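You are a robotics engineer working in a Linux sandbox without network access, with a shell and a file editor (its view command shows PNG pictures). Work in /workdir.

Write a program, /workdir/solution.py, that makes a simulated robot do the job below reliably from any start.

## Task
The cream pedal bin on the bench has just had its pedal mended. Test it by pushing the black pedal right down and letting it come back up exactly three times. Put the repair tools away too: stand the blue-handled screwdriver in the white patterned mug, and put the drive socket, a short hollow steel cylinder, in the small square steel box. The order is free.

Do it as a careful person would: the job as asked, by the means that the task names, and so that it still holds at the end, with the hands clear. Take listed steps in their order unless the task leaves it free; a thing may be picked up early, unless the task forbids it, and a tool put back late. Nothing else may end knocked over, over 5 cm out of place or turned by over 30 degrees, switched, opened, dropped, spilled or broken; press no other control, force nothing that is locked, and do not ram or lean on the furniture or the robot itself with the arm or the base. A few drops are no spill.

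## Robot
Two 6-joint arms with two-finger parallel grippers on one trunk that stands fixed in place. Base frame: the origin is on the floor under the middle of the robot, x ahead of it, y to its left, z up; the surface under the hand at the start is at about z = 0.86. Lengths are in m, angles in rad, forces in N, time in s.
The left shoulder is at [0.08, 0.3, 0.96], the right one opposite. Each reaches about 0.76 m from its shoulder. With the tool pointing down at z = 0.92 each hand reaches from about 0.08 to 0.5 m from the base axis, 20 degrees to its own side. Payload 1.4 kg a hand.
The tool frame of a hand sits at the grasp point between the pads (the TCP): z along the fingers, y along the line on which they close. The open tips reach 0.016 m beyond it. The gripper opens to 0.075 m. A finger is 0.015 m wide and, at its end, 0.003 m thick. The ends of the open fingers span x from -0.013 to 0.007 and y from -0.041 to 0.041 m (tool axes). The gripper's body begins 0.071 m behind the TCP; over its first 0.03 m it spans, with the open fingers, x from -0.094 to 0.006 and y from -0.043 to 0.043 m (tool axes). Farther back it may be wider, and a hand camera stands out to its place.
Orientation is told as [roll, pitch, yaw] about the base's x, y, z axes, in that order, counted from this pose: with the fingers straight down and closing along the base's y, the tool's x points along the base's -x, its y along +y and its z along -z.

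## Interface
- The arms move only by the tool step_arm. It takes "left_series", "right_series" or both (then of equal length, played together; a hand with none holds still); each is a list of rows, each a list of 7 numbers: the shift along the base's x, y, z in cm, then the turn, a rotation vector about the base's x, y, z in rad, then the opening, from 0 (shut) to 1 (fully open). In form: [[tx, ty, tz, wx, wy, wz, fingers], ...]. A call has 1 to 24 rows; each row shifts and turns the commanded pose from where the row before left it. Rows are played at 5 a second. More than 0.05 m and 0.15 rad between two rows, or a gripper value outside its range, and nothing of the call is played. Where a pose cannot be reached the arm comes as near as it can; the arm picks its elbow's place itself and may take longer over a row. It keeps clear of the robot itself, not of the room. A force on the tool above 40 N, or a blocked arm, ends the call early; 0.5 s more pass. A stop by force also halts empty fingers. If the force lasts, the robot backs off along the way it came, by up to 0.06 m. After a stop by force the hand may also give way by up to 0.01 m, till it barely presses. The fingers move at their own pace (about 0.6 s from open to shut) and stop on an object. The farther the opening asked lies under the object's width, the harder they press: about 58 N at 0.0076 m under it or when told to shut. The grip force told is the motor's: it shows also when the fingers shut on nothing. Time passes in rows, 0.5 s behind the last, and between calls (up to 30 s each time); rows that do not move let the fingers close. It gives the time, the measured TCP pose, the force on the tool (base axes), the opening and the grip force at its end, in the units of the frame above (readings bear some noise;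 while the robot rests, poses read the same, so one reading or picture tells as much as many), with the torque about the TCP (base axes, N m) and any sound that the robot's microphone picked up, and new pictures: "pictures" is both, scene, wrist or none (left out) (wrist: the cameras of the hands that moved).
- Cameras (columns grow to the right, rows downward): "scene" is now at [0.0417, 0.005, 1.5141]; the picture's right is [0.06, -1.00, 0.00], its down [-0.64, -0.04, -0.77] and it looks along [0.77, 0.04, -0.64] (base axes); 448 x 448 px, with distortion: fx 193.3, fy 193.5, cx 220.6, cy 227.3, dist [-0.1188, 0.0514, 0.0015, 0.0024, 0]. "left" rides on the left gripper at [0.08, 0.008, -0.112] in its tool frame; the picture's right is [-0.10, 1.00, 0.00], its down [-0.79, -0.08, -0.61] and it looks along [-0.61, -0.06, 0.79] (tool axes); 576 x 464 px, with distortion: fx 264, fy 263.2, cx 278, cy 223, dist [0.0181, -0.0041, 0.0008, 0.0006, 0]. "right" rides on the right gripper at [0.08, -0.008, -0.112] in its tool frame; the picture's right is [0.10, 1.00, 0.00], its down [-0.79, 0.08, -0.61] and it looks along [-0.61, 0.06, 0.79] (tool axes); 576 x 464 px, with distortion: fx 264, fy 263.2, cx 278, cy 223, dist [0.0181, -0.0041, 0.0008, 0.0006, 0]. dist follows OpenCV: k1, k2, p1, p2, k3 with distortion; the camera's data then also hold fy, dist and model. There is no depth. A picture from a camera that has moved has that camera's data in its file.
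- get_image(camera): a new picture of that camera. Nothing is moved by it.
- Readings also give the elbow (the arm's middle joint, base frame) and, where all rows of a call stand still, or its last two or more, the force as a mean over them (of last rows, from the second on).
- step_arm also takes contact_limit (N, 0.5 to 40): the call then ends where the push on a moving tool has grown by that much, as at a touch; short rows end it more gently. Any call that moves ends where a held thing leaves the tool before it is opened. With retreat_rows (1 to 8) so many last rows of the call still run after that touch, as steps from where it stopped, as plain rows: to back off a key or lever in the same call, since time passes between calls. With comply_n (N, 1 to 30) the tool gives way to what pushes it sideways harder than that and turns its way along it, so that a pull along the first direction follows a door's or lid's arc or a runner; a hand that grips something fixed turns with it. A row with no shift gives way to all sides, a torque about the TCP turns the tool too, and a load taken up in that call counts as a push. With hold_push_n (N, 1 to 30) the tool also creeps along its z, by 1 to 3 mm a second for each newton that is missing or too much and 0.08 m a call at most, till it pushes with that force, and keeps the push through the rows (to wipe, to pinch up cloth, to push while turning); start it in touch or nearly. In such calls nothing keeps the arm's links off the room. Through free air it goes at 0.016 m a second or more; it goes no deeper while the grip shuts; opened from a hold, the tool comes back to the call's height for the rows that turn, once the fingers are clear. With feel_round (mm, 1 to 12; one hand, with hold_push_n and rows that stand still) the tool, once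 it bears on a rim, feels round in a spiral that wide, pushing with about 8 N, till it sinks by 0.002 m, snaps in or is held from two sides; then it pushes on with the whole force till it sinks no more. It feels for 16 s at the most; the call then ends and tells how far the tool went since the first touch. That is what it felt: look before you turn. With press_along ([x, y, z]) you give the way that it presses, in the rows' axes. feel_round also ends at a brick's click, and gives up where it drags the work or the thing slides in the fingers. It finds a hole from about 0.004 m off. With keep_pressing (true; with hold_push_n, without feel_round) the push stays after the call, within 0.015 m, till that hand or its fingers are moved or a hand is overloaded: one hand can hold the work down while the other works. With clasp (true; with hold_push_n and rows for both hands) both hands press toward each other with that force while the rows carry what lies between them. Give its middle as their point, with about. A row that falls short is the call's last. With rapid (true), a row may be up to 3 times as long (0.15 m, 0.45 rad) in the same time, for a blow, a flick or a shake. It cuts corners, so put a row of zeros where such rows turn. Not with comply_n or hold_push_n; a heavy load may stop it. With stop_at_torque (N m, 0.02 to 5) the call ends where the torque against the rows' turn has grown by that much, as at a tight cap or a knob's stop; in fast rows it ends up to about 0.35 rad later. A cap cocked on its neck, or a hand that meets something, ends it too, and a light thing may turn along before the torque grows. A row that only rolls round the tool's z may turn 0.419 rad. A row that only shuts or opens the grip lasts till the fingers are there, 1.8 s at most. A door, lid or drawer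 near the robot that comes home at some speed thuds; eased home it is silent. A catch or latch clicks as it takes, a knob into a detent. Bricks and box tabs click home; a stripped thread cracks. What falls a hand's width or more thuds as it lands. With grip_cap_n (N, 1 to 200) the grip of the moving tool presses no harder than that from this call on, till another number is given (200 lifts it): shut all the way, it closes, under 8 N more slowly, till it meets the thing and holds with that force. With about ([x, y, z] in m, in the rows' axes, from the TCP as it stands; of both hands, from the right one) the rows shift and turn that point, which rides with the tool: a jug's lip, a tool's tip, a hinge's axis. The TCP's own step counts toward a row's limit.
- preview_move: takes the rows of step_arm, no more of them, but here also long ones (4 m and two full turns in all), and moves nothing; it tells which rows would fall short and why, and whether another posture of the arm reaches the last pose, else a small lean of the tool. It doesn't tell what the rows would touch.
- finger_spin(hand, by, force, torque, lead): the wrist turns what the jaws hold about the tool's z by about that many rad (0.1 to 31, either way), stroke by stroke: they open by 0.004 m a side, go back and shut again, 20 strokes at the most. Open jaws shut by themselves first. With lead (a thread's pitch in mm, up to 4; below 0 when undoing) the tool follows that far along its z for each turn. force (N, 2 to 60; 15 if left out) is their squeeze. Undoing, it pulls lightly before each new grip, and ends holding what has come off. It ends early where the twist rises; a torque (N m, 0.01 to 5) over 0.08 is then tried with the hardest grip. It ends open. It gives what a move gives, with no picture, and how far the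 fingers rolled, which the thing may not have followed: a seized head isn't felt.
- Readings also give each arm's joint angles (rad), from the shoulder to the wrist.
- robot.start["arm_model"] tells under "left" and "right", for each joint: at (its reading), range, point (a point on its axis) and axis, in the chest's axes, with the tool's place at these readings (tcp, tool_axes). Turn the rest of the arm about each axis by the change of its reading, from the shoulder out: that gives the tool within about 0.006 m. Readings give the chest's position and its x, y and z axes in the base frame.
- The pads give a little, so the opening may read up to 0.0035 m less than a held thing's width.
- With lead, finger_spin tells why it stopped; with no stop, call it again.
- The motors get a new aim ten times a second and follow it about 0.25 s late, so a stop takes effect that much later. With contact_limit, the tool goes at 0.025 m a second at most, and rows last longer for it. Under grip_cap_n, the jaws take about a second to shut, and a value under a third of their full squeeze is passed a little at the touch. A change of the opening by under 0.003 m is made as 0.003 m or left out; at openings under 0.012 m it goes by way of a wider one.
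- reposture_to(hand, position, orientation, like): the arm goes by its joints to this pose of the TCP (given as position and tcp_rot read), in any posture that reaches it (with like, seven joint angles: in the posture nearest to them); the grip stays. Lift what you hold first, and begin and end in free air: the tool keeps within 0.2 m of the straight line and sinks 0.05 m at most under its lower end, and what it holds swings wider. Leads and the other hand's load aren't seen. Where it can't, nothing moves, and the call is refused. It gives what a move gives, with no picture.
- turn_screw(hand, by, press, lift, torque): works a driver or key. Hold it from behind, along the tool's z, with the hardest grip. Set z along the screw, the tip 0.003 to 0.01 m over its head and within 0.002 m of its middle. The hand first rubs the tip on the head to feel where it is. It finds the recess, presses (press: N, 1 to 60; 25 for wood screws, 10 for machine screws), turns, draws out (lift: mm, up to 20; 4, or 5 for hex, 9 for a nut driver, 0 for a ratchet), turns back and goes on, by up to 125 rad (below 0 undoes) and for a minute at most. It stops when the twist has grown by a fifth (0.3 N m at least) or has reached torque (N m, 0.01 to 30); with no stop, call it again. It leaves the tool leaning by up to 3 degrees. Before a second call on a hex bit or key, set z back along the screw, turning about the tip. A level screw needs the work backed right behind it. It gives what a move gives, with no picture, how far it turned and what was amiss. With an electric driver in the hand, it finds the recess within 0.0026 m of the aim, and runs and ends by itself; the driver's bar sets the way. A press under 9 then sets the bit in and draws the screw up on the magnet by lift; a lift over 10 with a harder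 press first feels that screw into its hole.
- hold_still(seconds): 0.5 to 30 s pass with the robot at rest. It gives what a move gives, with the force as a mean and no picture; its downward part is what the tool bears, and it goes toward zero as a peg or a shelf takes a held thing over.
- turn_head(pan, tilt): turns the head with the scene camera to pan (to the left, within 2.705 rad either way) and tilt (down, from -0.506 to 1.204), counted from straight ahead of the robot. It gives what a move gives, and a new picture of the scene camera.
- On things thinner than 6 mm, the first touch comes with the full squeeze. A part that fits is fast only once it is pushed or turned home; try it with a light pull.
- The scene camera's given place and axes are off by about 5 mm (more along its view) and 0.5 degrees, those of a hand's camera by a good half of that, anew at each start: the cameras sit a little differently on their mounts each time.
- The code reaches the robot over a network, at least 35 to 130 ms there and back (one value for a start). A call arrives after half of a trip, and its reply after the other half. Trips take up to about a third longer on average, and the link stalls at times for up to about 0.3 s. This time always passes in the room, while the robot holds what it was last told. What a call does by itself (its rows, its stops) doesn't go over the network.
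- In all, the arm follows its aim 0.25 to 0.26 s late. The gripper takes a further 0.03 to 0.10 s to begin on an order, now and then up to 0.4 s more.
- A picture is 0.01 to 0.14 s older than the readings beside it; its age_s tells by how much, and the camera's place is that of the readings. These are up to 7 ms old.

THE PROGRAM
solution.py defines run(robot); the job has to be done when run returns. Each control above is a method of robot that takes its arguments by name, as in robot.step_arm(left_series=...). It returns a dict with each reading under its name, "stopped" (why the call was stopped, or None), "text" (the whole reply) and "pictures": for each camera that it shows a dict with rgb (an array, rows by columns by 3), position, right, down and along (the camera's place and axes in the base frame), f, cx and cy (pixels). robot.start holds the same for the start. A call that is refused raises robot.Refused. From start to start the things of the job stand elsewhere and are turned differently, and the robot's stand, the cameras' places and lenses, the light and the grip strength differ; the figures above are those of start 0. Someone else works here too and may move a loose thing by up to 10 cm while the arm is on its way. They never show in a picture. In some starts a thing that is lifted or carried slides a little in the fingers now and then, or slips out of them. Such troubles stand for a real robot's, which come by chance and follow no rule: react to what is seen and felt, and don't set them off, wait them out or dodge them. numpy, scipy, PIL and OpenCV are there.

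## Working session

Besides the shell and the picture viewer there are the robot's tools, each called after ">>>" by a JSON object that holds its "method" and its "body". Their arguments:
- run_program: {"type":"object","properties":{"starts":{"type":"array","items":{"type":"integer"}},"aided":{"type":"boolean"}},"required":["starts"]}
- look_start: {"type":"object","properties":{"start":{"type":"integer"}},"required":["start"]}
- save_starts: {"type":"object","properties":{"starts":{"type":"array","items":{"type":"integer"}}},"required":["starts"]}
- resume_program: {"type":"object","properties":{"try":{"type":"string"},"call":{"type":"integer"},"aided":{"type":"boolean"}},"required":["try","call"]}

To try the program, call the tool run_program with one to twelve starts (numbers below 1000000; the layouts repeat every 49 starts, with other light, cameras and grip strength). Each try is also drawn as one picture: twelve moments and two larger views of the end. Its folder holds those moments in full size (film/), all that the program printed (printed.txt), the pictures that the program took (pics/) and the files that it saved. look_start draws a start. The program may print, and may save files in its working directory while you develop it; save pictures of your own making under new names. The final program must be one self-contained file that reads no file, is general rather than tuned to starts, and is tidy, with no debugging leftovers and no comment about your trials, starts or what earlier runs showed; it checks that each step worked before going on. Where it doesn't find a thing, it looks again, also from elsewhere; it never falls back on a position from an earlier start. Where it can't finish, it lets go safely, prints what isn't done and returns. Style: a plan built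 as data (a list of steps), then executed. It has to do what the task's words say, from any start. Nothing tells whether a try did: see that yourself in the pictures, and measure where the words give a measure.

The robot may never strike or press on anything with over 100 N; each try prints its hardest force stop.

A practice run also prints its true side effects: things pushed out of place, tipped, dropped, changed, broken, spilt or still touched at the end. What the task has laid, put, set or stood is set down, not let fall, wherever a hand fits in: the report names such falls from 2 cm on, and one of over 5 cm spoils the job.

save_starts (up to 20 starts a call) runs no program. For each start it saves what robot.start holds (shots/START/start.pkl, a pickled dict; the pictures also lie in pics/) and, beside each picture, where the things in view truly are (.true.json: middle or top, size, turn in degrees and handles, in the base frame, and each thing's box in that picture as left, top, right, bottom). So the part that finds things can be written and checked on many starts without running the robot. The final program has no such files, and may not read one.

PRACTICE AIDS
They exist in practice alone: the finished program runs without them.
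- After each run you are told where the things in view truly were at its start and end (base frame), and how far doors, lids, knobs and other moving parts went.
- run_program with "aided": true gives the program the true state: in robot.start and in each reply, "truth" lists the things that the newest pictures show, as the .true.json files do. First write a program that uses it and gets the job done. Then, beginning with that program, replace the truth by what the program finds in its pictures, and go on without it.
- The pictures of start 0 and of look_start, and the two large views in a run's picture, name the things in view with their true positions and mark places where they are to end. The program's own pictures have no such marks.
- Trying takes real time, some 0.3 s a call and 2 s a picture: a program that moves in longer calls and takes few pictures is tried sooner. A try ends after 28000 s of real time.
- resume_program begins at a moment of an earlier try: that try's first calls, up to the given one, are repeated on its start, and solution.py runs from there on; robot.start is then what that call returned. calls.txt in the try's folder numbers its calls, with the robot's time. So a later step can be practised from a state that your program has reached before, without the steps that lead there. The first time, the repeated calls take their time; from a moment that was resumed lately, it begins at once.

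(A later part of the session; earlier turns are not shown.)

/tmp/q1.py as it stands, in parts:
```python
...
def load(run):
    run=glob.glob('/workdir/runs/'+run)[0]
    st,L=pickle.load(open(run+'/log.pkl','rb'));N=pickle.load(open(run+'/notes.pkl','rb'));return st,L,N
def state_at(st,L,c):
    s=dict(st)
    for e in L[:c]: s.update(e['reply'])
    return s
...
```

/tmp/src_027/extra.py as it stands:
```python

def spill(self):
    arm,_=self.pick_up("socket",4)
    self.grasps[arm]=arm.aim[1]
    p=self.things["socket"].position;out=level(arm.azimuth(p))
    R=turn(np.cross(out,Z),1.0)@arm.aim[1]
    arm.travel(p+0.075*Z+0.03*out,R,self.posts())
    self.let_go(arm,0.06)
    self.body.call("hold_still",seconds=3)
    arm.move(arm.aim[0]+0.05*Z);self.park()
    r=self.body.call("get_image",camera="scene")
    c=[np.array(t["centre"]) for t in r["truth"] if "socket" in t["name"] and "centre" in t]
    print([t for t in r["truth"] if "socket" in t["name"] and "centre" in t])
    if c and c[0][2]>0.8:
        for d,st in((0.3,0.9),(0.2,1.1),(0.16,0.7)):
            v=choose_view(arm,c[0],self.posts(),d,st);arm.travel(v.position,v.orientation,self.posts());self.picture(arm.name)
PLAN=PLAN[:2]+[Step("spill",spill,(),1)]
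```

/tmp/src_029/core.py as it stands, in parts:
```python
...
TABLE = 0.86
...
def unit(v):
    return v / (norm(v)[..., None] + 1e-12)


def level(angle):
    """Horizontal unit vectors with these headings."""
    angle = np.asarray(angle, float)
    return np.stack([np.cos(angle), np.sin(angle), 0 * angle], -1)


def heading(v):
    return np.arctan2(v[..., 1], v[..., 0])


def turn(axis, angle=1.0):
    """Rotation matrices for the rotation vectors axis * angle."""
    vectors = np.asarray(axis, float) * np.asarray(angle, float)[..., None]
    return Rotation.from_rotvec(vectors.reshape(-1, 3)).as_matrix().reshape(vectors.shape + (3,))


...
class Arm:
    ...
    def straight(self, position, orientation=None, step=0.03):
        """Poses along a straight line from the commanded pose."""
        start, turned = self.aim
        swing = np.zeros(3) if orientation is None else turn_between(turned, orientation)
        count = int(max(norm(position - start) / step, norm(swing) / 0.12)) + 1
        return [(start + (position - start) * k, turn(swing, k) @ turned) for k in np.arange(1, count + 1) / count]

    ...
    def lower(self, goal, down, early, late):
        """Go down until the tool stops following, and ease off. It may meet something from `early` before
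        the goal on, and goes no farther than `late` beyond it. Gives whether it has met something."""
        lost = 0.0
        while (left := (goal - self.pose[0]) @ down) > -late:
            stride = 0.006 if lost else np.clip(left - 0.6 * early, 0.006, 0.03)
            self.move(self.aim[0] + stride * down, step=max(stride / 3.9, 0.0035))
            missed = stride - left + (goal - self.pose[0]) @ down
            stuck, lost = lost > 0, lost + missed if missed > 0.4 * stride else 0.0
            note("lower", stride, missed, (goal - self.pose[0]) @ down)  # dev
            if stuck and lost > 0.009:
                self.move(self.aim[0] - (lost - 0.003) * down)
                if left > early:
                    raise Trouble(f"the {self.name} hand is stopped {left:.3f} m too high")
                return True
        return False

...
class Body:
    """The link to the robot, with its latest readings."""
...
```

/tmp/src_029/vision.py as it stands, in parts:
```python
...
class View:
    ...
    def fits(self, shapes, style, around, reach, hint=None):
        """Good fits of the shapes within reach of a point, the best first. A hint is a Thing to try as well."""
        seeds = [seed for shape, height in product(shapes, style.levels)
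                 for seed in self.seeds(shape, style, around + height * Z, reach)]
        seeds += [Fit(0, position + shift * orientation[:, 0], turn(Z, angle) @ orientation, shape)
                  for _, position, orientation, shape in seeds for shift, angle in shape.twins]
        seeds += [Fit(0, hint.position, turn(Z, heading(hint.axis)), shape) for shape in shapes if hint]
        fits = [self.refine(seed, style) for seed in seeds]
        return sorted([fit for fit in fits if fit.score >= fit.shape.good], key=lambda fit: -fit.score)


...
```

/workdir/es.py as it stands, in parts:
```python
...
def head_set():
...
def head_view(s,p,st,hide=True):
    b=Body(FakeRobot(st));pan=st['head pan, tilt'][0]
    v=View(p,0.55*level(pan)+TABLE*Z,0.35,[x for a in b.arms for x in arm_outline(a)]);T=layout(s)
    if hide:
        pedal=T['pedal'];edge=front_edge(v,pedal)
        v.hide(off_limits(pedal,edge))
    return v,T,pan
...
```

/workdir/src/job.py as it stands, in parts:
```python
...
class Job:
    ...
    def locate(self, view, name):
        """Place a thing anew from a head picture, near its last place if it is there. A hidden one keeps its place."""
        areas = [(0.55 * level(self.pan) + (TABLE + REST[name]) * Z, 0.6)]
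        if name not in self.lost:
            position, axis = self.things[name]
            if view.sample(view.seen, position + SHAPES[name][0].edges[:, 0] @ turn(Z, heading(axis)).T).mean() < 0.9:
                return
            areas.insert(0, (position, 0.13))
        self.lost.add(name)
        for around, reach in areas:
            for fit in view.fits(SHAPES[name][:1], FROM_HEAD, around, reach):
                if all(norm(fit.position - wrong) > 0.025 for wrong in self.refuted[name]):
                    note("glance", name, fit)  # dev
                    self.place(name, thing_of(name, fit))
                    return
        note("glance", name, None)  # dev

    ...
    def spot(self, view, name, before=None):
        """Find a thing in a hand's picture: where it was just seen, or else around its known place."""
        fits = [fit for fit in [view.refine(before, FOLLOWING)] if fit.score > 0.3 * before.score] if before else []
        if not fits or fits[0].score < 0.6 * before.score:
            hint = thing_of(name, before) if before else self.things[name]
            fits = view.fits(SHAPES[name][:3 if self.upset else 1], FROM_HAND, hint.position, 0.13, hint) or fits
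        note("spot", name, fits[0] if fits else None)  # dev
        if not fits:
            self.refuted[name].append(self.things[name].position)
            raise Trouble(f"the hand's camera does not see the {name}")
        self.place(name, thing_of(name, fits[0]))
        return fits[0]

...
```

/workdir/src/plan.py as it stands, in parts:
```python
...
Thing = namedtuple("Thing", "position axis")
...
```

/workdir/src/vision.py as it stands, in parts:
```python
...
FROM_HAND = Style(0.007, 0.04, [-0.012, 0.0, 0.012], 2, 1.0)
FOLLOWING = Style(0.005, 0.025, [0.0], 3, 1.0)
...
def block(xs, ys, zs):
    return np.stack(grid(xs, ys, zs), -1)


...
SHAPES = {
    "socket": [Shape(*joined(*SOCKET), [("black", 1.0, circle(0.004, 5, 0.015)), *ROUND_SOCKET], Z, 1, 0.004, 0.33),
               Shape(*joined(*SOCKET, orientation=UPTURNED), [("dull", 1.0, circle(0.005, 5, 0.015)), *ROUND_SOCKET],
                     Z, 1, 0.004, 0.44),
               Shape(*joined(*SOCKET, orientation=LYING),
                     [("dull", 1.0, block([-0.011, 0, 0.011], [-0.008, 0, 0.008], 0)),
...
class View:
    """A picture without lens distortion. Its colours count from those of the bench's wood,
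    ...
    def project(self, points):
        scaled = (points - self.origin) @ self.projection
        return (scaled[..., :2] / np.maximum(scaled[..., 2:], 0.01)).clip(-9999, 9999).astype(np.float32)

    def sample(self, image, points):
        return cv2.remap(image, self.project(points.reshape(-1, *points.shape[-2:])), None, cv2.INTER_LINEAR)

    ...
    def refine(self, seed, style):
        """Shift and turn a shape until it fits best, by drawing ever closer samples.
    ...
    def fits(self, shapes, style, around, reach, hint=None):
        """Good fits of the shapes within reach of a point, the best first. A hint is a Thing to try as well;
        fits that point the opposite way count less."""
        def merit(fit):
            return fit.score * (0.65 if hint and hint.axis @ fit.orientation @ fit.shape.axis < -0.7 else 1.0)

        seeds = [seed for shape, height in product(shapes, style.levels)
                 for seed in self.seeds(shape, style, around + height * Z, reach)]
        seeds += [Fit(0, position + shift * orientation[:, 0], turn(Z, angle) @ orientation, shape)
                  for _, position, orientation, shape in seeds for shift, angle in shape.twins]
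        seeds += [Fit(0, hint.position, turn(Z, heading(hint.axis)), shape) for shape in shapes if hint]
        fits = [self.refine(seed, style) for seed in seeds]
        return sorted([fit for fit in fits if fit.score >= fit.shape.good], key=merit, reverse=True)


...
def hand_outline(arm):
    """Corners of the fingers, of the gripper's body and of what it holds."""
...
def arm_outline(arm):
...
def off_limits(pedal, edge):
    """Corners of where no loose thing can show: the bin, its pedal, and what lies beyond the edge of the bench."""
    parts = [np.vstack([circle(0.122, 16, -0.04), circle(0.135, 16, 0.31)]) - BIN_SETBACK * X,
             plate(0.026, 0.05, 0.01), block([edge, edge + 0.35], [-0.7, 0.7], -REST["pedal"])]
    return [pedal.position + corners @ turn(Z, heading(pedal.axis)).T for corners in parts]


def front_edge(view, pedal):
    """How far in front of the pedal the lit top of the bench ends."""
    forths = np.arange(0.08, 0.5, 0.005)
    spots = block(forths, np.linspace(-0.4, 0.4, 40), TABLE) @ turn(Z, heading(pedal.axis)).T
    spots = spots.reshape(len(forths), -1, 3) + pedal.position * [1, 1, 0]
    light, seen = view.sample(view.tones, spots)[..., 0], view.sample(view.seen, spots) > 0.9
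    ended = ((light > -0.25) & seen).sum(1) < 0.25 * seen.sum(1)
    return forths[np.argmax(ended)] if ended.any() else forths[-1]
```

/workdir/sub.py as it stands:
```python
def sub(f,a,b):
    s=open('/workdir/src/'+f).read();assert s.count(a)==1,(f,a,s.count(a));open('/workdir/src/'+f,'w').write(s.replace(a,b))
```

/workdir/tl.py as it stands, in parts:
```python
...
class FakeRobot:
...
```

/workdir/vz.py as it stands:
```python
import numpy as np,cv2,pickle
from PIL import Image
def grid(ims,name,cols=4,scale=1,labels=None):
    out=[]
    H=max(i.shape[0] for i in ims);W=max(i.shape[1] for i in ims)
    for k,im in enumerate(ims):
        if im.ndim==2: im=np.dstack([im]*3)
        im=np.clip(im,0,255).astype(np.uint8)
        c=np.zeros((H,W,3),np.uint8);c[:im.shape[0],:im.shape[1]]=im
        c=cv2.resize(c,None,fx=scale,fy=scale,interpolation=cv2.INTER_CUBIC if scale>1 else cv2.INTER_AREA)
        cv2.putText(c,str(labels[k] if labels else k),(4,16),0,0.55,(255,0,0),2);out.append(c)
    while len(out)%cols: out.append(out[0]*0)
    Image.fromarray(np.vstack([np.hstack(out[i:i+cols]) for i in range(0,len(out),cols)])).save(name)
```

View /workdir/viz/b.png

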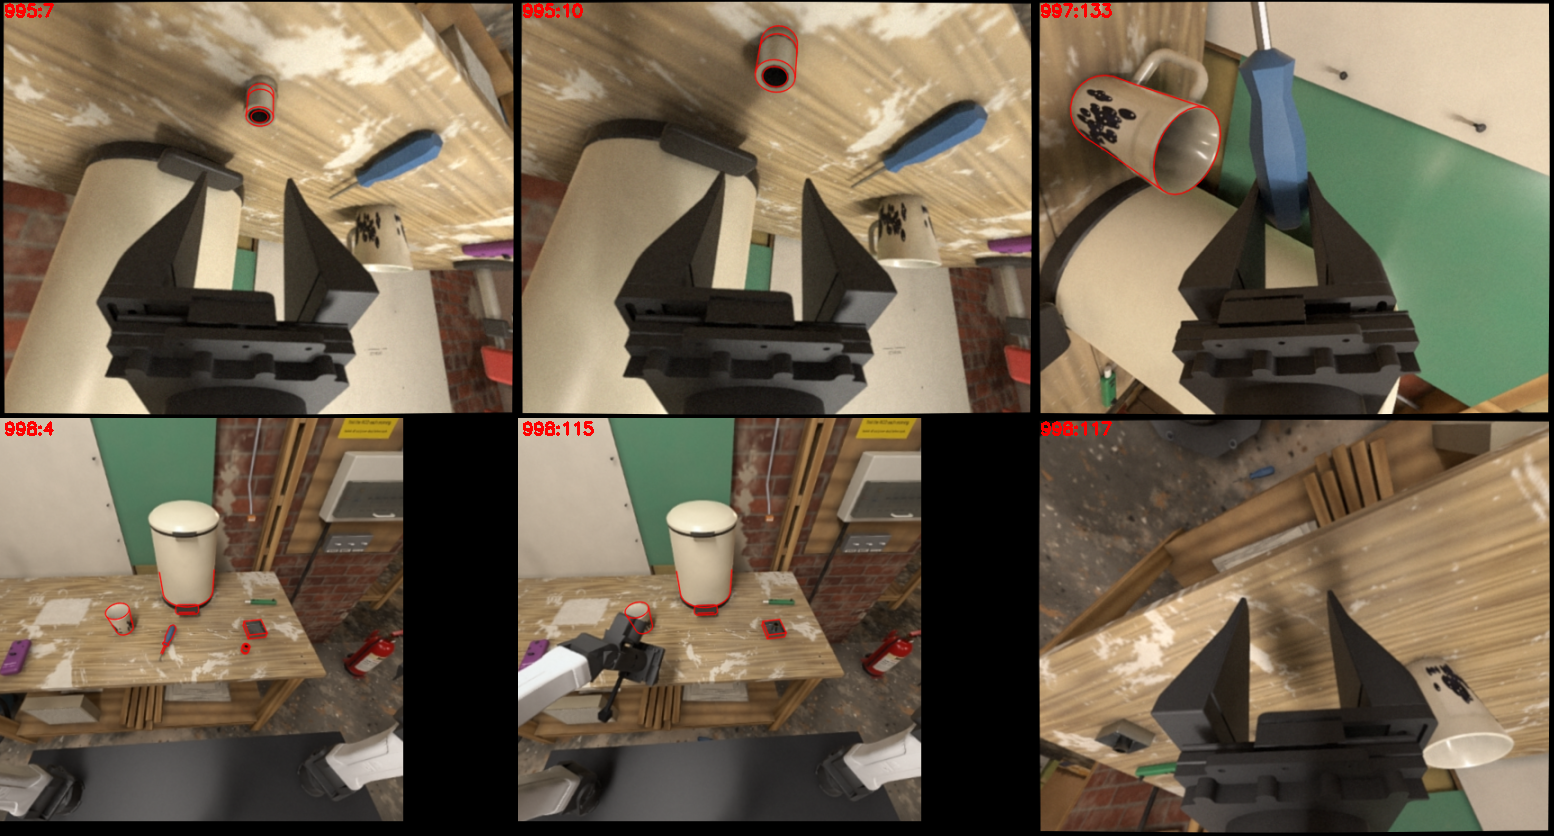

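```bash
cd /workdir && export OMP_NUM_THREADS=1 && sed -n 1,60p es.py && cat > /tmp/ed.py <<'EOF'
import sys;sys.path.insert(0,'/tmp')
from q1 import *
from vz import grid as G
ims=[];lab=[]
for run in sorted(sum([glob.glob('/workdir/runs/'+p) for p in sys.argv[1:]],[])):
    st,L,N=load(run.split('/')[-1])
    c,f=[(i,n[2]) for i,n in N if n[0]=='glance' and n[1]=='pedal' and n[2]][0]
    s=state_at(st,L,c);b=Body(FakeRobot(s));p=L[c-1]['reply']['pictures']['scene']
    v=View(p,0.55*level(st['head pan, tilt'][0])+TABLE*Z,0.35,[x for a in b.arms for x in arm_outline(a)])
    ped=Thing(f[1],level(heading(f[2][:,0])));e=front_edge(v,ped)
    im=straight(p).copy()
    a,b_=v.project(np.array([ped.position*[1,1,0]+TABLE*Z+e*ped.axis+k*np.cross(Z,ped.axis) for k in(-0.4,0.4)])).astype(int)
    cv2.line(im,tuple(a.tolist()),tuple(b_.tolist()),(255,0,0),1)
    print(run.split('/')[-1],'edge %.3f'%e,'ped',ped.position,'head %.3f'%heading(-ped.axis))
    ims.append(im[190:380,60:440]);lab.append(run.split('start')[1])
G(ims,'/workdir/viz/a.png',4,1.0,lab)
EOF
python /tmp/ed.py '031*' '030*'
```

```text
"""head-camera evaluation"""
import sys;sys.path.insert(0,'/workdir')
from tl import *
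import vision
from vision import *
import re
def head_set():
    out=[]
    for d in sorted(glob.glob('/workdir/shots/*'),key=lambda d:int(d.split('/')[-1])):
        st=pickle.load(open(d+'/start.pkl','rb'));out.append((d.split('/')[-1],int(d.split('/')[-1]),st['pictures']['scene'],{k:v for k,v in st.items() if k!='pictures'}))
    seen=set()
    for run in sorted(glob.glob('/workdir/runs/*')):
        n,s=map(int,re.findall(r'\d+',run.split('/')[-1]))
        if n<17 or s in seen or not os.path.exists(run+'/log.pkl'): continue
        seen.add(s);t,h,p,st=load(run)[0];out.append((f'r{s}',s,p,{k:v for k,v in st.items() if k!='pictures'}))
    return out
def head_view(s,p,st,hide=True):
    b=Body(FakeRobot(st));pan=st['head pan, tilt'][0]
    v=View(p,0.55*level(pan)+TABLE*Z,0.35,[x for a in b.arms for x in arm_outline(a)]);T=layout(s)
    if hide:
        pedal=T['pedal'];edge=front_edge(v,pedal)
        v.hide(off_limits(pedal,edge))
    return v,T,pan
def score(item,name):
    tag,s,p,st=item;v,T,pan=head_view(s,p,st,not name.startswith('pedal'));name,k=name.split(':');sh=SHAPES[name][int(k)]._replace(good=0)
    if name not in T: return None
    t=T[name];vis=v.sample(v.seen,t.position+sh.edges[:,0]@turn(Z,heading(t.axis)).T).mean()
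    fits=v.fits([sh],FROM_HEAD,0.55*level(pan)+(TABLE+REST[name])*Z,0.6)
    ok=lambda f:norm((f.position-t.position)[:2])<0.045 and (name not in('screwdriver','pedal') or f.orientation[:,0]@t.axis>0.9)
    bad=[f for f in fits if not ok(f)]
    return tag,vis,max([f.score for f in fits if ok(f)]+[0]),max([f.score for f in bad]+[0]),(bad[0].position[:2]-T['pedal'].position[:2]).round(2) if bad else None
def report(name,S):
    from multiprocessing import Pool;cv2.setNumThreads(0);R=[r for r in Pool(2).starmap(score,[(i,name) for i in S]) if r];V=[r for r in R if r[1]>0.93]
    tr=np.array([r[2] for r in V]);fa=np.array([r[3] for r in R])
    print(name,len(V),'true',np.percentile(tr,[0,3,10,50]).round(2),'false',np.percentile(fa,[50,90,97,100]).round(2))
    print('  worst margin',[(r[0],round(r[2],2).item() if r[2] else 0,round(float(r[3]),2)) for r in sorted(V,key=lambda r:r[2]-r[3])[:7]])
    print('  worst false',[(r[0],round(float(r[3]),2),r[4].tolist()) for r in sorted(R,key=lambda r:-r[3])[:5]])
if __name__=='__main__':
    S=head_set()
    for name in sys.argv[1:]: report(name,S)
030_start1006 edge 0.225 ped [0.464 0.475 0.904] head 0.777
030_start1007 edge 0.285 ped [ 0.466 -0.537  0.904] head -0.798
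030_start1012 edge 0.215 ped [0.59  0.012 0.904] head -0.005
030_start1021 edge 0.360 ped [ 0.743 -0.045  0.904] head -0.009
030_start1023 edge 0.355 ped [ 0.736 -0.037  0.904] head -0.001
030_start980 edge 0.375 ped [0.624 0.042 0.904] head 0.004
030_start986 edge 0.225 ped [ 0.613 -0.093  0.904] head 0.006
030_start987 edge 0.300 ped [ 0.67  -0.049  0.904] head 0.005
030_start988 edge 0.215 ped [ 0.646 -0.168  0.904] head 0.005
030_start992 edge 0.225 ped [0.592 0.134 0.904] head -0.005
030_start993 edge 0.220 ped [0.595 0.073 0.904] head -0.012
030_start996 edge 0.165 ped [ 0.633 -0.05   0.903] head -0.000
031_start1000 edge 0.230 ped [0.597 0.02  0.904] head -0.005
031_start1001 edge 0.365 ped [0.615 0.055 0.904] head -0.008
031_start981 edge 0.370 ped [ 0.64  -0.043  0.904] head -0.009
031_start983 edge 0.225 ped [0.612 0.068 0.904] head 0.001
031_start984 edge 0.225 ped [ 0.609 -0.073  0.904] head -0.009
031_start989 edge 0.220 ped [ 0.594 -0.037  0.904] head -0.001
031_start990 edge 0.225 ped [0.606 0.004 0.904] head -0.020
031_start991 edge 0.220 ped [0.591 0.013 0.904] head -0.015
031_start994 edge 0.220 ped [ 0.597 -0.136  0.904] head 0.006
031_start995 edge 0.225 ped [ 0.656 -0.083  0.904] head 0.005
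031_start997 edge 0.405 ped [0.651 0.158 0.904] head 0.000
031_start998 edge 0.375 ped [0.649 0.01  0.904] head -0.039
```

View /workdir/viz/a.png

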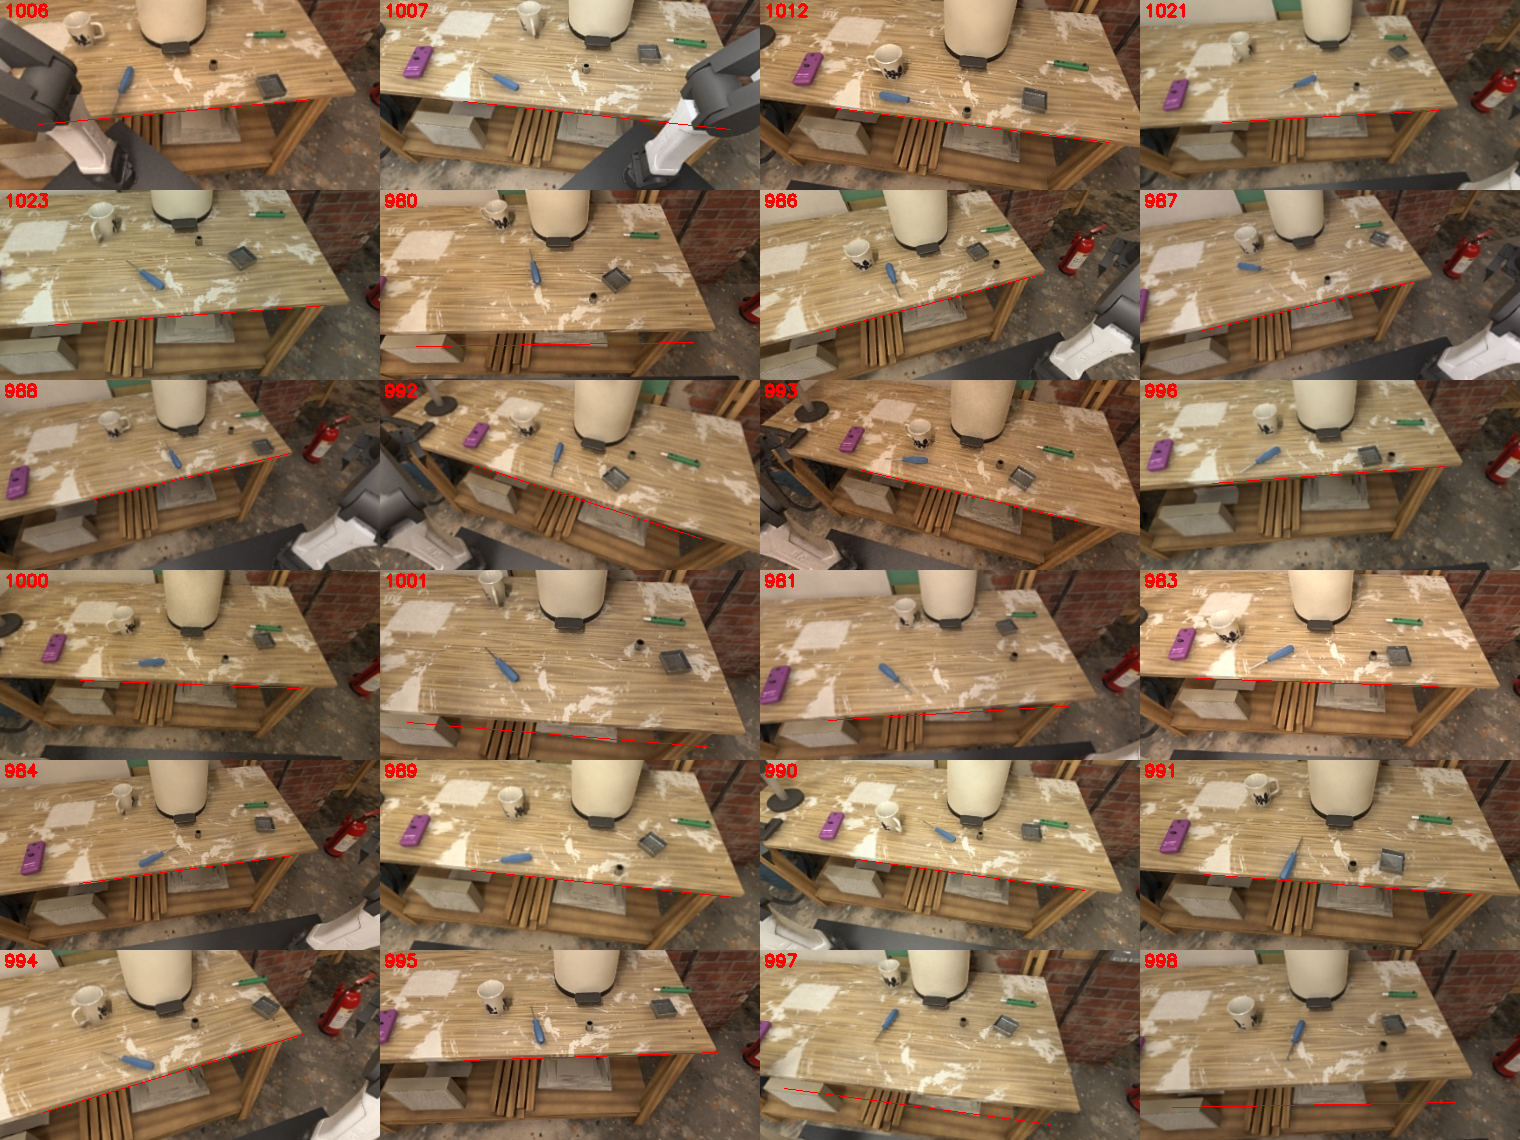

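```bash
cd /workdir && export OMP_NUM_THREADS=1 && cat > /tmp/ed2.py <<'EOF'
import sys;sys.path.insert(0,'/tmp')
from q1 import *
import es
P=[]
forths=np.arange(0.08,0.5,0.005)
for tag,s,p,st in es.head_set():
    v,T,pan=es.head_view(s,p,st,hide=False);pedal=T['pedal']
    spots = block(forths, np.linspace(-0.4, 0.4, 80), TABLE) @ turn(Z, heading(pedal.axis)).T
    spots = spots.reshape(len(forths), -1, 3) + pedal.position * [1, 1, 0]
    P.append((tag,s%49,v.sample(v.tones, spots), v.sample(v.seen, spots) > 0.9,front_edge(v,pedal)))
pickle.dump(P,open('/tmp/prof.pkl','wb'))
EOF
python /tmp/ed2.py && cat > /tmp/ed3.py <<'EOF'
import pickle,numpy as np,cv2,warnings;warnings.simplefilter('ignore')
P=sorted(pickle.load(open('/tmp/prof.pkl','rb')),key=lambda p:p[1]);forths=np.arange(0.08,0.5,0.005)
rows=[]
for tag,L,t,seen,e in P:
    l=np.where(seen,t[...,0],np.nan);m=np.nanmedian(l,1);row=np.dstack([np.clip((np.nan_to_num(m,nan=-2)+1)*200,0,255)]*3)[0]
    row[np.argmin(abs(forths-e))]=(0,0,255);rows.append(row)
im=cv2.resize(np.array(rows).astype(np.uint8),None,fx=10,fy=6,interpolation=cv2.INTER_NEAREST);cv2.imwrite('/workdir/viz/a.png',im);print(len(P))
EOF
python /tmp/ed3.py
```

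```text
161
```

View /workdir/viz/a.png

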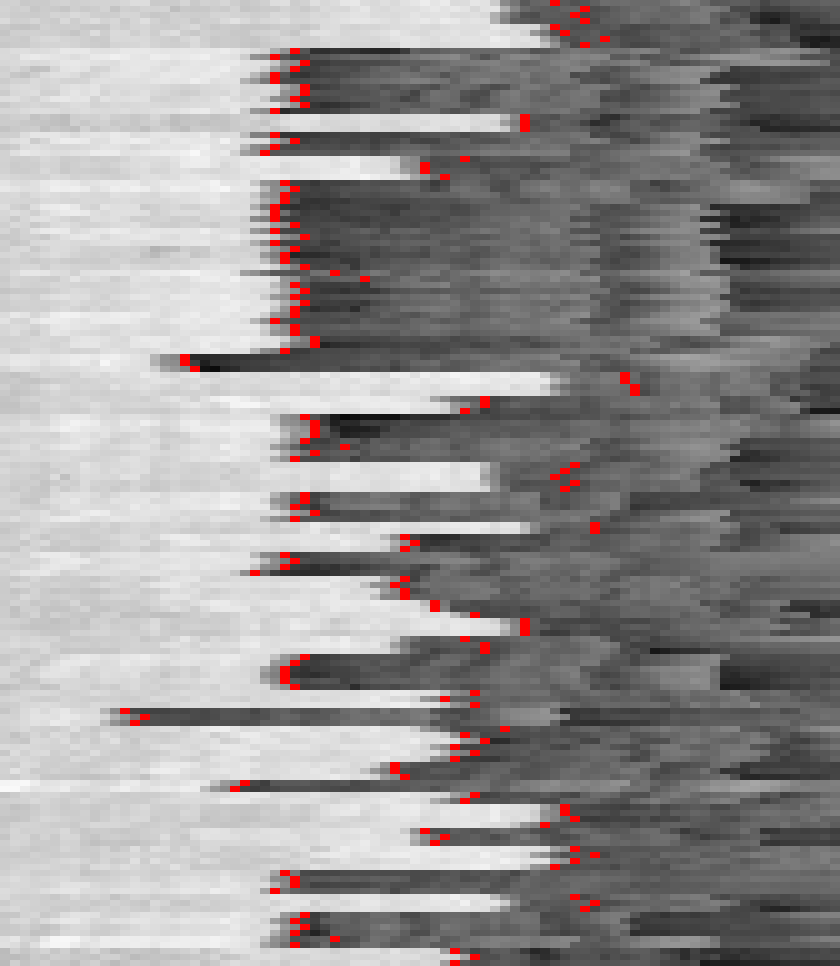

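```bash
cd /workdir && export OMP_NUM_THREADS=1 OPENBLAS_NUM_THREADS=1 && cat > /tmp/ed4.py <<'EOF'
import pickle,numpy as np,warnings;warnings.simplefilter('ignore')
P=sorted(pickle.load(open('/tmp/prof.pkl','rb')),key=lambda p:p[1]);forths=np.arange(0.08,0.5,0.005)
D={};inner=[];outer=[]
for tag,L,t,seen,e in P:
    light=t[:,::2,0];seen=seen[:,::2];sh=((light>-0.17)&seen).sum(1)/np.maximum(seen.sum(1),1)
    k=np.argmax(((light>-0.17)&seen).sum(1)<0.55*seen.sum(1));D.setdefault(L,[]).append(int(forths[k]*1000+.5))
    inner.append(sh[:k-2].min());outer.append(sh[k+2:k+5].max())
print(D);print(np.percentile(inner,[0,2,10]),np.percentile(outer,[90,98,100]))
EOF
python /tmp/ed4.py; cat > /tmp/q4.py <<'EOF'
import sys;sys.path.insert(0,'/tmp')
from q1 import *
st,L,N=load('031_start995')
hint=Thing(np.array([0.546,-0.08,0.875]),Z)
for c in (7,13,23):
    h,p=next(iter(L[c-1]['reply']['pictures'].items()))
    arm=[a for a in Body(FakeRobot(state_at(st,L,c))).arms if a.name==h][0]
    v=View(p,hint.position,0.1,hand_outline(arm))
    F=v.fits(SHAPES['socket'][:1],FROM_HAND,hint.position,0.13,hint)
    print(c,[(round(f.score,2),f.position) for f in F])
    f=F[0];sight=unit(f.position-v.origin);o=[]
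    for z in np.arange(0.84,0.89,0.005):
        g=v.refine(f._replace(position=f.position+sight*(z-f.position[2])/sight[2],orientation=np.eye(3)),FOLLOWING._replace(height=0.0005));o.append(round(g.score,2))
    print(o)
EOF
python /tmp/q4.py | sed 's/np.float64//g;s/array//g'
```

```text
{0: [330, 335, 330, 330], 1: [350, 345, 350, 355], 2: [220, 205, 220], 3: [215, 210, 205], 4: [220, 220, 215, 225, 205], 5: [335, 330, 335], 6: [205, 215, 205, 200], 7: [280, 280, 280, 285], 8: [210, 215, 210, 215], 9: [210, 215, 205, 215], 10: [205, 220, 210], 11: [215, 210, 215, 220], 12: [200, 220, 220], 13: [220, 215, 225, 220], 14: [215, 210, 215, 215], 15: [225, 220, 210], 16: [160, 160, 160], 17: [355, 360, 355, 355], 18: [295, 305, 305], 19: [220, 220, 225, 225], 20: [220, 215, 225, 220], 21: [325, 325, 320, 325, 325], 22: [220, 215, 220], 23: [225, 215], 24: [345, 345], 25: [275, 280, 275], 26: [210, 215, 210, 200], 27: [270, 265, 270, 270], 28: [295, 295, 310], 29: [330, 335, 335], 30: [280, 275, 280], 31: [220, 215], 32: [210, 210, 215, 220], 33: [305, 290, 305], 34: [135, 140, 135], 35: [290, 305], 36: [310, 295], 37: [305, 295], 38: [270, 265, 270], 39: [190, 185], 40: [305, 300], 41: [350, 350, 350, 340], 42: [285, 290, 290], 43: [355, 345, 355, 345], 44: [215, 215, 220, 210], 45: [330, 335, 330], 46: [220, 215, 220, 220], 47: [215, 210], 48: [300, 310, 300]}
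[0.6        0.61825558 0.67647059] [0.28205128 0.33868421 0.35      ]
7 [((0.49), ([ 0.54 , -0.075,  0.875])), ((0.49), ([ 0.542, -0.074,  0.873])), ((0.48), ([ 0.548, -0.07 ,  0.868])), ((0.47), ([ 0.552, -0.068,  0.863]))]
[(0.52), (0.52), (0.5), (0.49), (0.47), (0.48), (0.48), (0.5), (0.47), (0.43), (0.4)]
13 [((0.49), ([ 0.573, -0.059,  0.847])), ((0.48), ([ 0.537, -0.077,  0.878])), ((0.48), ([ 0.547, -0.072,  0.87 ])), ((0.48), ([ 0.548, -0.072,  0.869]))]
[(0.49), (0.5), (0.48), (0.46), (0.46), (0.47), (0.48), (0.49), (0.48), (0.45), (0.38)]
23 [((0.5), ([ 0.57 , -0.059,  0.847])), ((0.49), ([ 0.54 , -0.077,  0.876])), ((0.48), ([ 0.548, -0.073,  0.868])), ((0.48), ([ 0.542, -0.075,  0.874]))]
[(0.51), (0.51), (0.49), (0.48), (0.47), (0.48), (0.48), (0.48), (0.46), (0.43), (0.35)]
```

```bash
cd /workdir && export OMP_NUM_THREADS=1 OPENBLAS_NUM_THREADS=1 && python - <<'EOF'
from sub import sub
sub('vision.py','''        """Good fits of the shapes within reach of a point, the best first. A hint is a Thing to try as well;
        fits that point the opposite way count less."""
        def merit(fit):
            return fit.score * (0.65 if hint and hint.axis @ fit.orientation @ fit.shape.axis < -0.7 else 1.0)
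''','''        """Good fits of the shapes within reach of a point, the best first. A hint is a Thing to try as well.
        Fits count less if they point against it, or lie much higher or lower than the point."""
        def merit(fit):
            against = bool(hint) and hint.axis @ fit.orientation @ fit.shape.axis < -0.7
            return fit.score * np.exp(-0.45 * against - ((fit.position - around)[2] / 0.055) ** 2)
''')
sub('vision.py','''((light > -0.25) & seen).sum(1) < 0.25 * seen.sum(1)''','''((light > -0.17) & seen).sum(1) < 0.5 * seen.sum(1)''')
sub('vision.py','''block([edge, edge + 0.35]''','''block([edge + 0.012, edge + 0.35]''')
sub('job.py','''            self.refuted[name].append(self.things[name].position)
''','''            self.lost.add(name)
            self.refuted[name].append(self.things[name].position)
''')
sub('core.py','''            if stuck and lost > 0.009:
''','''            if stuck and lost > (0.009 if left < early else 0.03):  # stiff joints may take that long to start
''')
EOF
python pn.py 031_start994 spot lower grasp higher | awk '$1<45' ; python /tmp/c.py 031_start994 24 34 | cut -c1-170; python /tmp/bx.py '03[01]*'
```

```text
7 spot socket (0.589 [ 0.53  -0.199  0.88 ] R 0)
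9 spot socket (0.560 [ 0.527 -0.198  0.878] R 0)
11 lower 0.006 0.001 0.008
12 lower 0.006 0.001 0.003
13 lower 0.006 0.001 -0.003
14 lower 0.006 0.005 -0.004
15 lower 0.006 0.006 -0.005
16 higher socket -0.000
17 grasp socket [ 0.523 -0.2    0.884] [ 0.524 -0.201  0.881] [ 0.522 -0.199  0.876] ([-0.003  0.001  0.004] [-0.293 -0.005 -0.956])
23 spot box (0.381 [ 0.534 -0.479  0.849] R 0)
25 spot box (0.283 [ 0.527 -0.479  0.849] R 0)
27 lower 0.009 0.007 0.016
28 lower 0.006 0.006 0.016
33 lower 0.019 0.002 0.023
34 lower 0.006 0.001 0.018
35 lower 0.006 -0.001 0.012
36 lower 0.006 0.001 0.006
37 lower 0.006 0.003 0.003
38 lower 0.006 0.005 0.002
39 lower 0.006 0.006 0.002
24 r 5 cmd [ 0.023 -0.017 -0.064] moved [ 0.022 -0.016 -0.062] at [ 0.524 -0.476  0.911] z [ 0.27  -0.082 -0.959] F [-3.  2. -0.] op 0.0243  
25 get_image {'camera': 'right'}
26 r 2 cmd [-0.005 -0.001 -0.009] moved [-0.006 -0.001 -0.023] at [ 0.518 -0.476  0.888] z [ 0.244 -0.073 -0.967] F [ 8. -3.  2.] op 0.0243  
27 r 3 cmd [ 0.     0.    -0.009] moved [ 0.    -0.    -0.002] at [ 0.519 -0.477  0.886] z [ 0.25  -0.075 -0.965] F [ 9. -4.  4.] op 0.0243  
28 r 2 cmd [ 0.     0.    -0.006] moved [ 0. -0. -0.] at [ 0.519 -0.477  0.886] z [ 0.255 -0.076 -0.964] F [ 9. -3.  5.] op 0.0243  
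29 r 1 cmd [0.    0.    0.009] moved [-0.002  0.001  0.001] at [ 0.517 -0.476  0.887] z [ 0.251 -0.075 -0.965] F [-6.  2. -2.] op 0.0243  
30 hold_still {'seconds': 1.5}
31 r 2 cmd [0.    0.    0.031] moved [ 0.002 -0.001  0.038] at [ 0.519 -0.477  0.925] z [ 0.269 -0.08  -0.96 ] F [-13.   6.  -5.] op 0.0243  
32 r 10 cmd [-0.007  0.298 -0.005] moved [-0.007  0.298 -0.007] at [ 0.512 -0.179  0.918] z [ 0.265  0.064 -0.962] F [2. 1. 1.] op 0.0243  
33 r 4 cmd [ 0.     0.    -0.019] moved [ 0.001  0.    -0.017] at [ 0.512 -0.179  0.901] z [ 0.266  0.064 -0.962] F [1. 0. 2.] op 0.0243  
34 r 2 cmd [ 0.     0.    -0.006] moved [ 0.001  0.    -0.005] at [ 0.513 -0.179  0.896] z [ 0.268  0.065 -0.961] F [2. 0. 1.] op 0.0243  
030_start1006  sock-box(seen) [-26. -11.  16.] release-near [-6. -1. 23.] near-hover [-2.  1.  0.] after-hover [-1. -1.  1.] left 5 tilt 20 hold [-3.  1.  4.] hi [0.]
030_start1007  sock-box(seen) [ 4. -3. 21.] release-near [-1. -0. 26.] near-hover [-0. -0.  1.] after-hover [-0.  3.  0.] left 7 tilt 13 hold [-2.  0.  3.] hi [3.]
030_start1012  sock-box(seen) [-0. -6. 18.] release-near [-3. -2. 21.] near-hover [-2. -1. -1.] after-hover [ 3.  1. -5.] left 3 tilt 17 hold [-4.  0.  7.] hi [3.]
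030_start1021  sock-box(seen) [-9.  3. 20.] release-near [-3. -0. 20.] near-hover [-2. -0.  0.] after-hover [ 3. -2.  1.] left 1 tilt 50 hold [-1. -0.  3.] hi [4.]
030_start1023  sock-box(seen) [ 5. -0. 21.] release-near [-2.  0. 28.] near-hover [ 0. -0.  2.] after-hover [1. 3. 1.] left 10 tilt 41 hold [-1.  0.  2.] hi [7.]
030_start980   sock-box(seen) [-4. -3. 22.] release-near [-1. -0. 21.] near-hover [-2.  2. -2.] after-hover [ 0.  3. -0.] left 3 tilt 12 hold [-5. -1.  4.] hi [-0.]
030_start986   sock-box(seen) [-3. -1. 23.] release-near [-3. -0. 22.] near-hover [ 2. -2.  2.] after-hover [2. 1. 1.] left 3 tilt 21 hold [-1.  0.  3.] hi [3.]
030_start987   sock-box(seen) [-3. -1. 22.] release-near [ 0. -2. 23.] near-hover [-1.  2.  2.] after-hover [ 6. -0.  1.] left 4 tilt 38 hold [-1.  1.  4.] hi [4.]
030_start988   sock-box(seen) [ 4. -4. 22.] release-near [-1. -0. 26.] near-hover [0. 1. 1.] after-hover [0. 1. 0.] left 7 tilt 34 hold [ 1. -1.  2.] hi [4.]
030_start992   sock-box(seen) [ 4.  4. 20.] release-near [ 1.  1. 21.] near-hover [-2.  0. -1.] after-hover [ 2.  1. -2.] left 2 tilt 46 hold [ 1. -0.  2.] hi [1.]
030_start993   sock-box(seen) [-7.  1. 19.] release-near [-3. -1. 17.] near-hover [-1. -1.  1.] after-hover [-1.  1.  2.] left -1 tilt 25 hold [-5. -2.  5.] hi [-3.]
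030_start996   sock-box(seen) [-4.  0. 24.] release-near [-5.  1. 28.] near-hover [0. 4. 1.] after-hover [-3. -3.  2.] left 10 tilt 20 hold [-1.  2.  7.] hi [9.]
031_start1000  sock-box(seen) [-5.  5. 23.] release-near [-2.  2. 23.] near-hover [1. 2. 1.] after-hover [ 1. -1. -1.] left 4 tilt 25 hold [-1.  0.  3.] hi [9.]
031_start1001  sock-box(seen) [-5.  1. 23.] release-near [-2.  1. 22.] near-hover [0. 0. 1.] after-hover [-1.  2.  1.] left 3 tilt 21 hold [-3. -0.  4.] hi [1.]
031_start981   sock-box(seen) [ 4. -4. 19.] release-near [-1. -2. 21.] near-hover [0. 1. 1.] after-hover [ 1.  0. -1.] left 2 tilt 34 hold [-2.  0.  4.] hi [-0.]
031_start983   sock-box(seen) [ 2. -2. 20.] release-near [-4. -0. 28.] near-hover [-0.  3. -1.] after-hover [ 1.  1. -0.] left 9 tilt 21 hold [-1. -1.  5.] hi [5.]
031_start984   sock-box(seen) [-6.  5. 23.] release-near [-2.  3. 20.] near-hover [-3. -2.  4.] after-hover [-3.  5.  2.] left 1 tilt 20 hold [-4. -2.  5.] hi [-2.]
031_start989   sock-box(seen) [-4.  0. 22.] release-near [-3. -0. 22.] near-hover [-4. -4.  0.] after-hover [ 0. -1.  0.] left 4 tilt 16 hold [-3. -1.  4.] hi [2.]
031_start990   sock-box(seen) [ 0. -3. 21.] release-near [ 2. -3. 20.] near-hover [-1.  0.  0.] after-hover [-1.  1.  1.] left 1 tilt 34 hold [-3.  2.  6.] hi [-2.]
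031_start991   sock-box(seen) [ 1. -5. 23.] release-near [-3. -2. 22.] near-hover [ 2.  3. -1.] after-hover [ 2.  1. -4.] left 4 tilt 13 hold [-1.  0.  3.] hi [6.]
031_start994   sock-box(seen) [-7. -2. 30.] release-near [-5.  0. 28.] near-hover [-5. -0.  2.] after-hover [ 3. -3. -1.] left 10 tilt 20 hold [ 2. -0.  3.] hi [7.]
031_start997   sock-box(seen) [-0. -1. 21.] release-near [-3.  1. 21.] near-hover [-0.  0.  0.] after-hover [-0.  3. -0.] left 3 tilt 46 hold [-1.  1.  4.] hi [4.]
031_start998   sock-box(seen) [ 1. -1. 26.] release-near [-2. -2. 28.] near-hover [ 1.  1. -1.] after-hover [ 6. -8. -8.] left 9 tilt 17 hold [-0.  0.  3.] hi [6.]
```

```bash
cd /workdir && python build.py dev
```

```text
1324 lines
```

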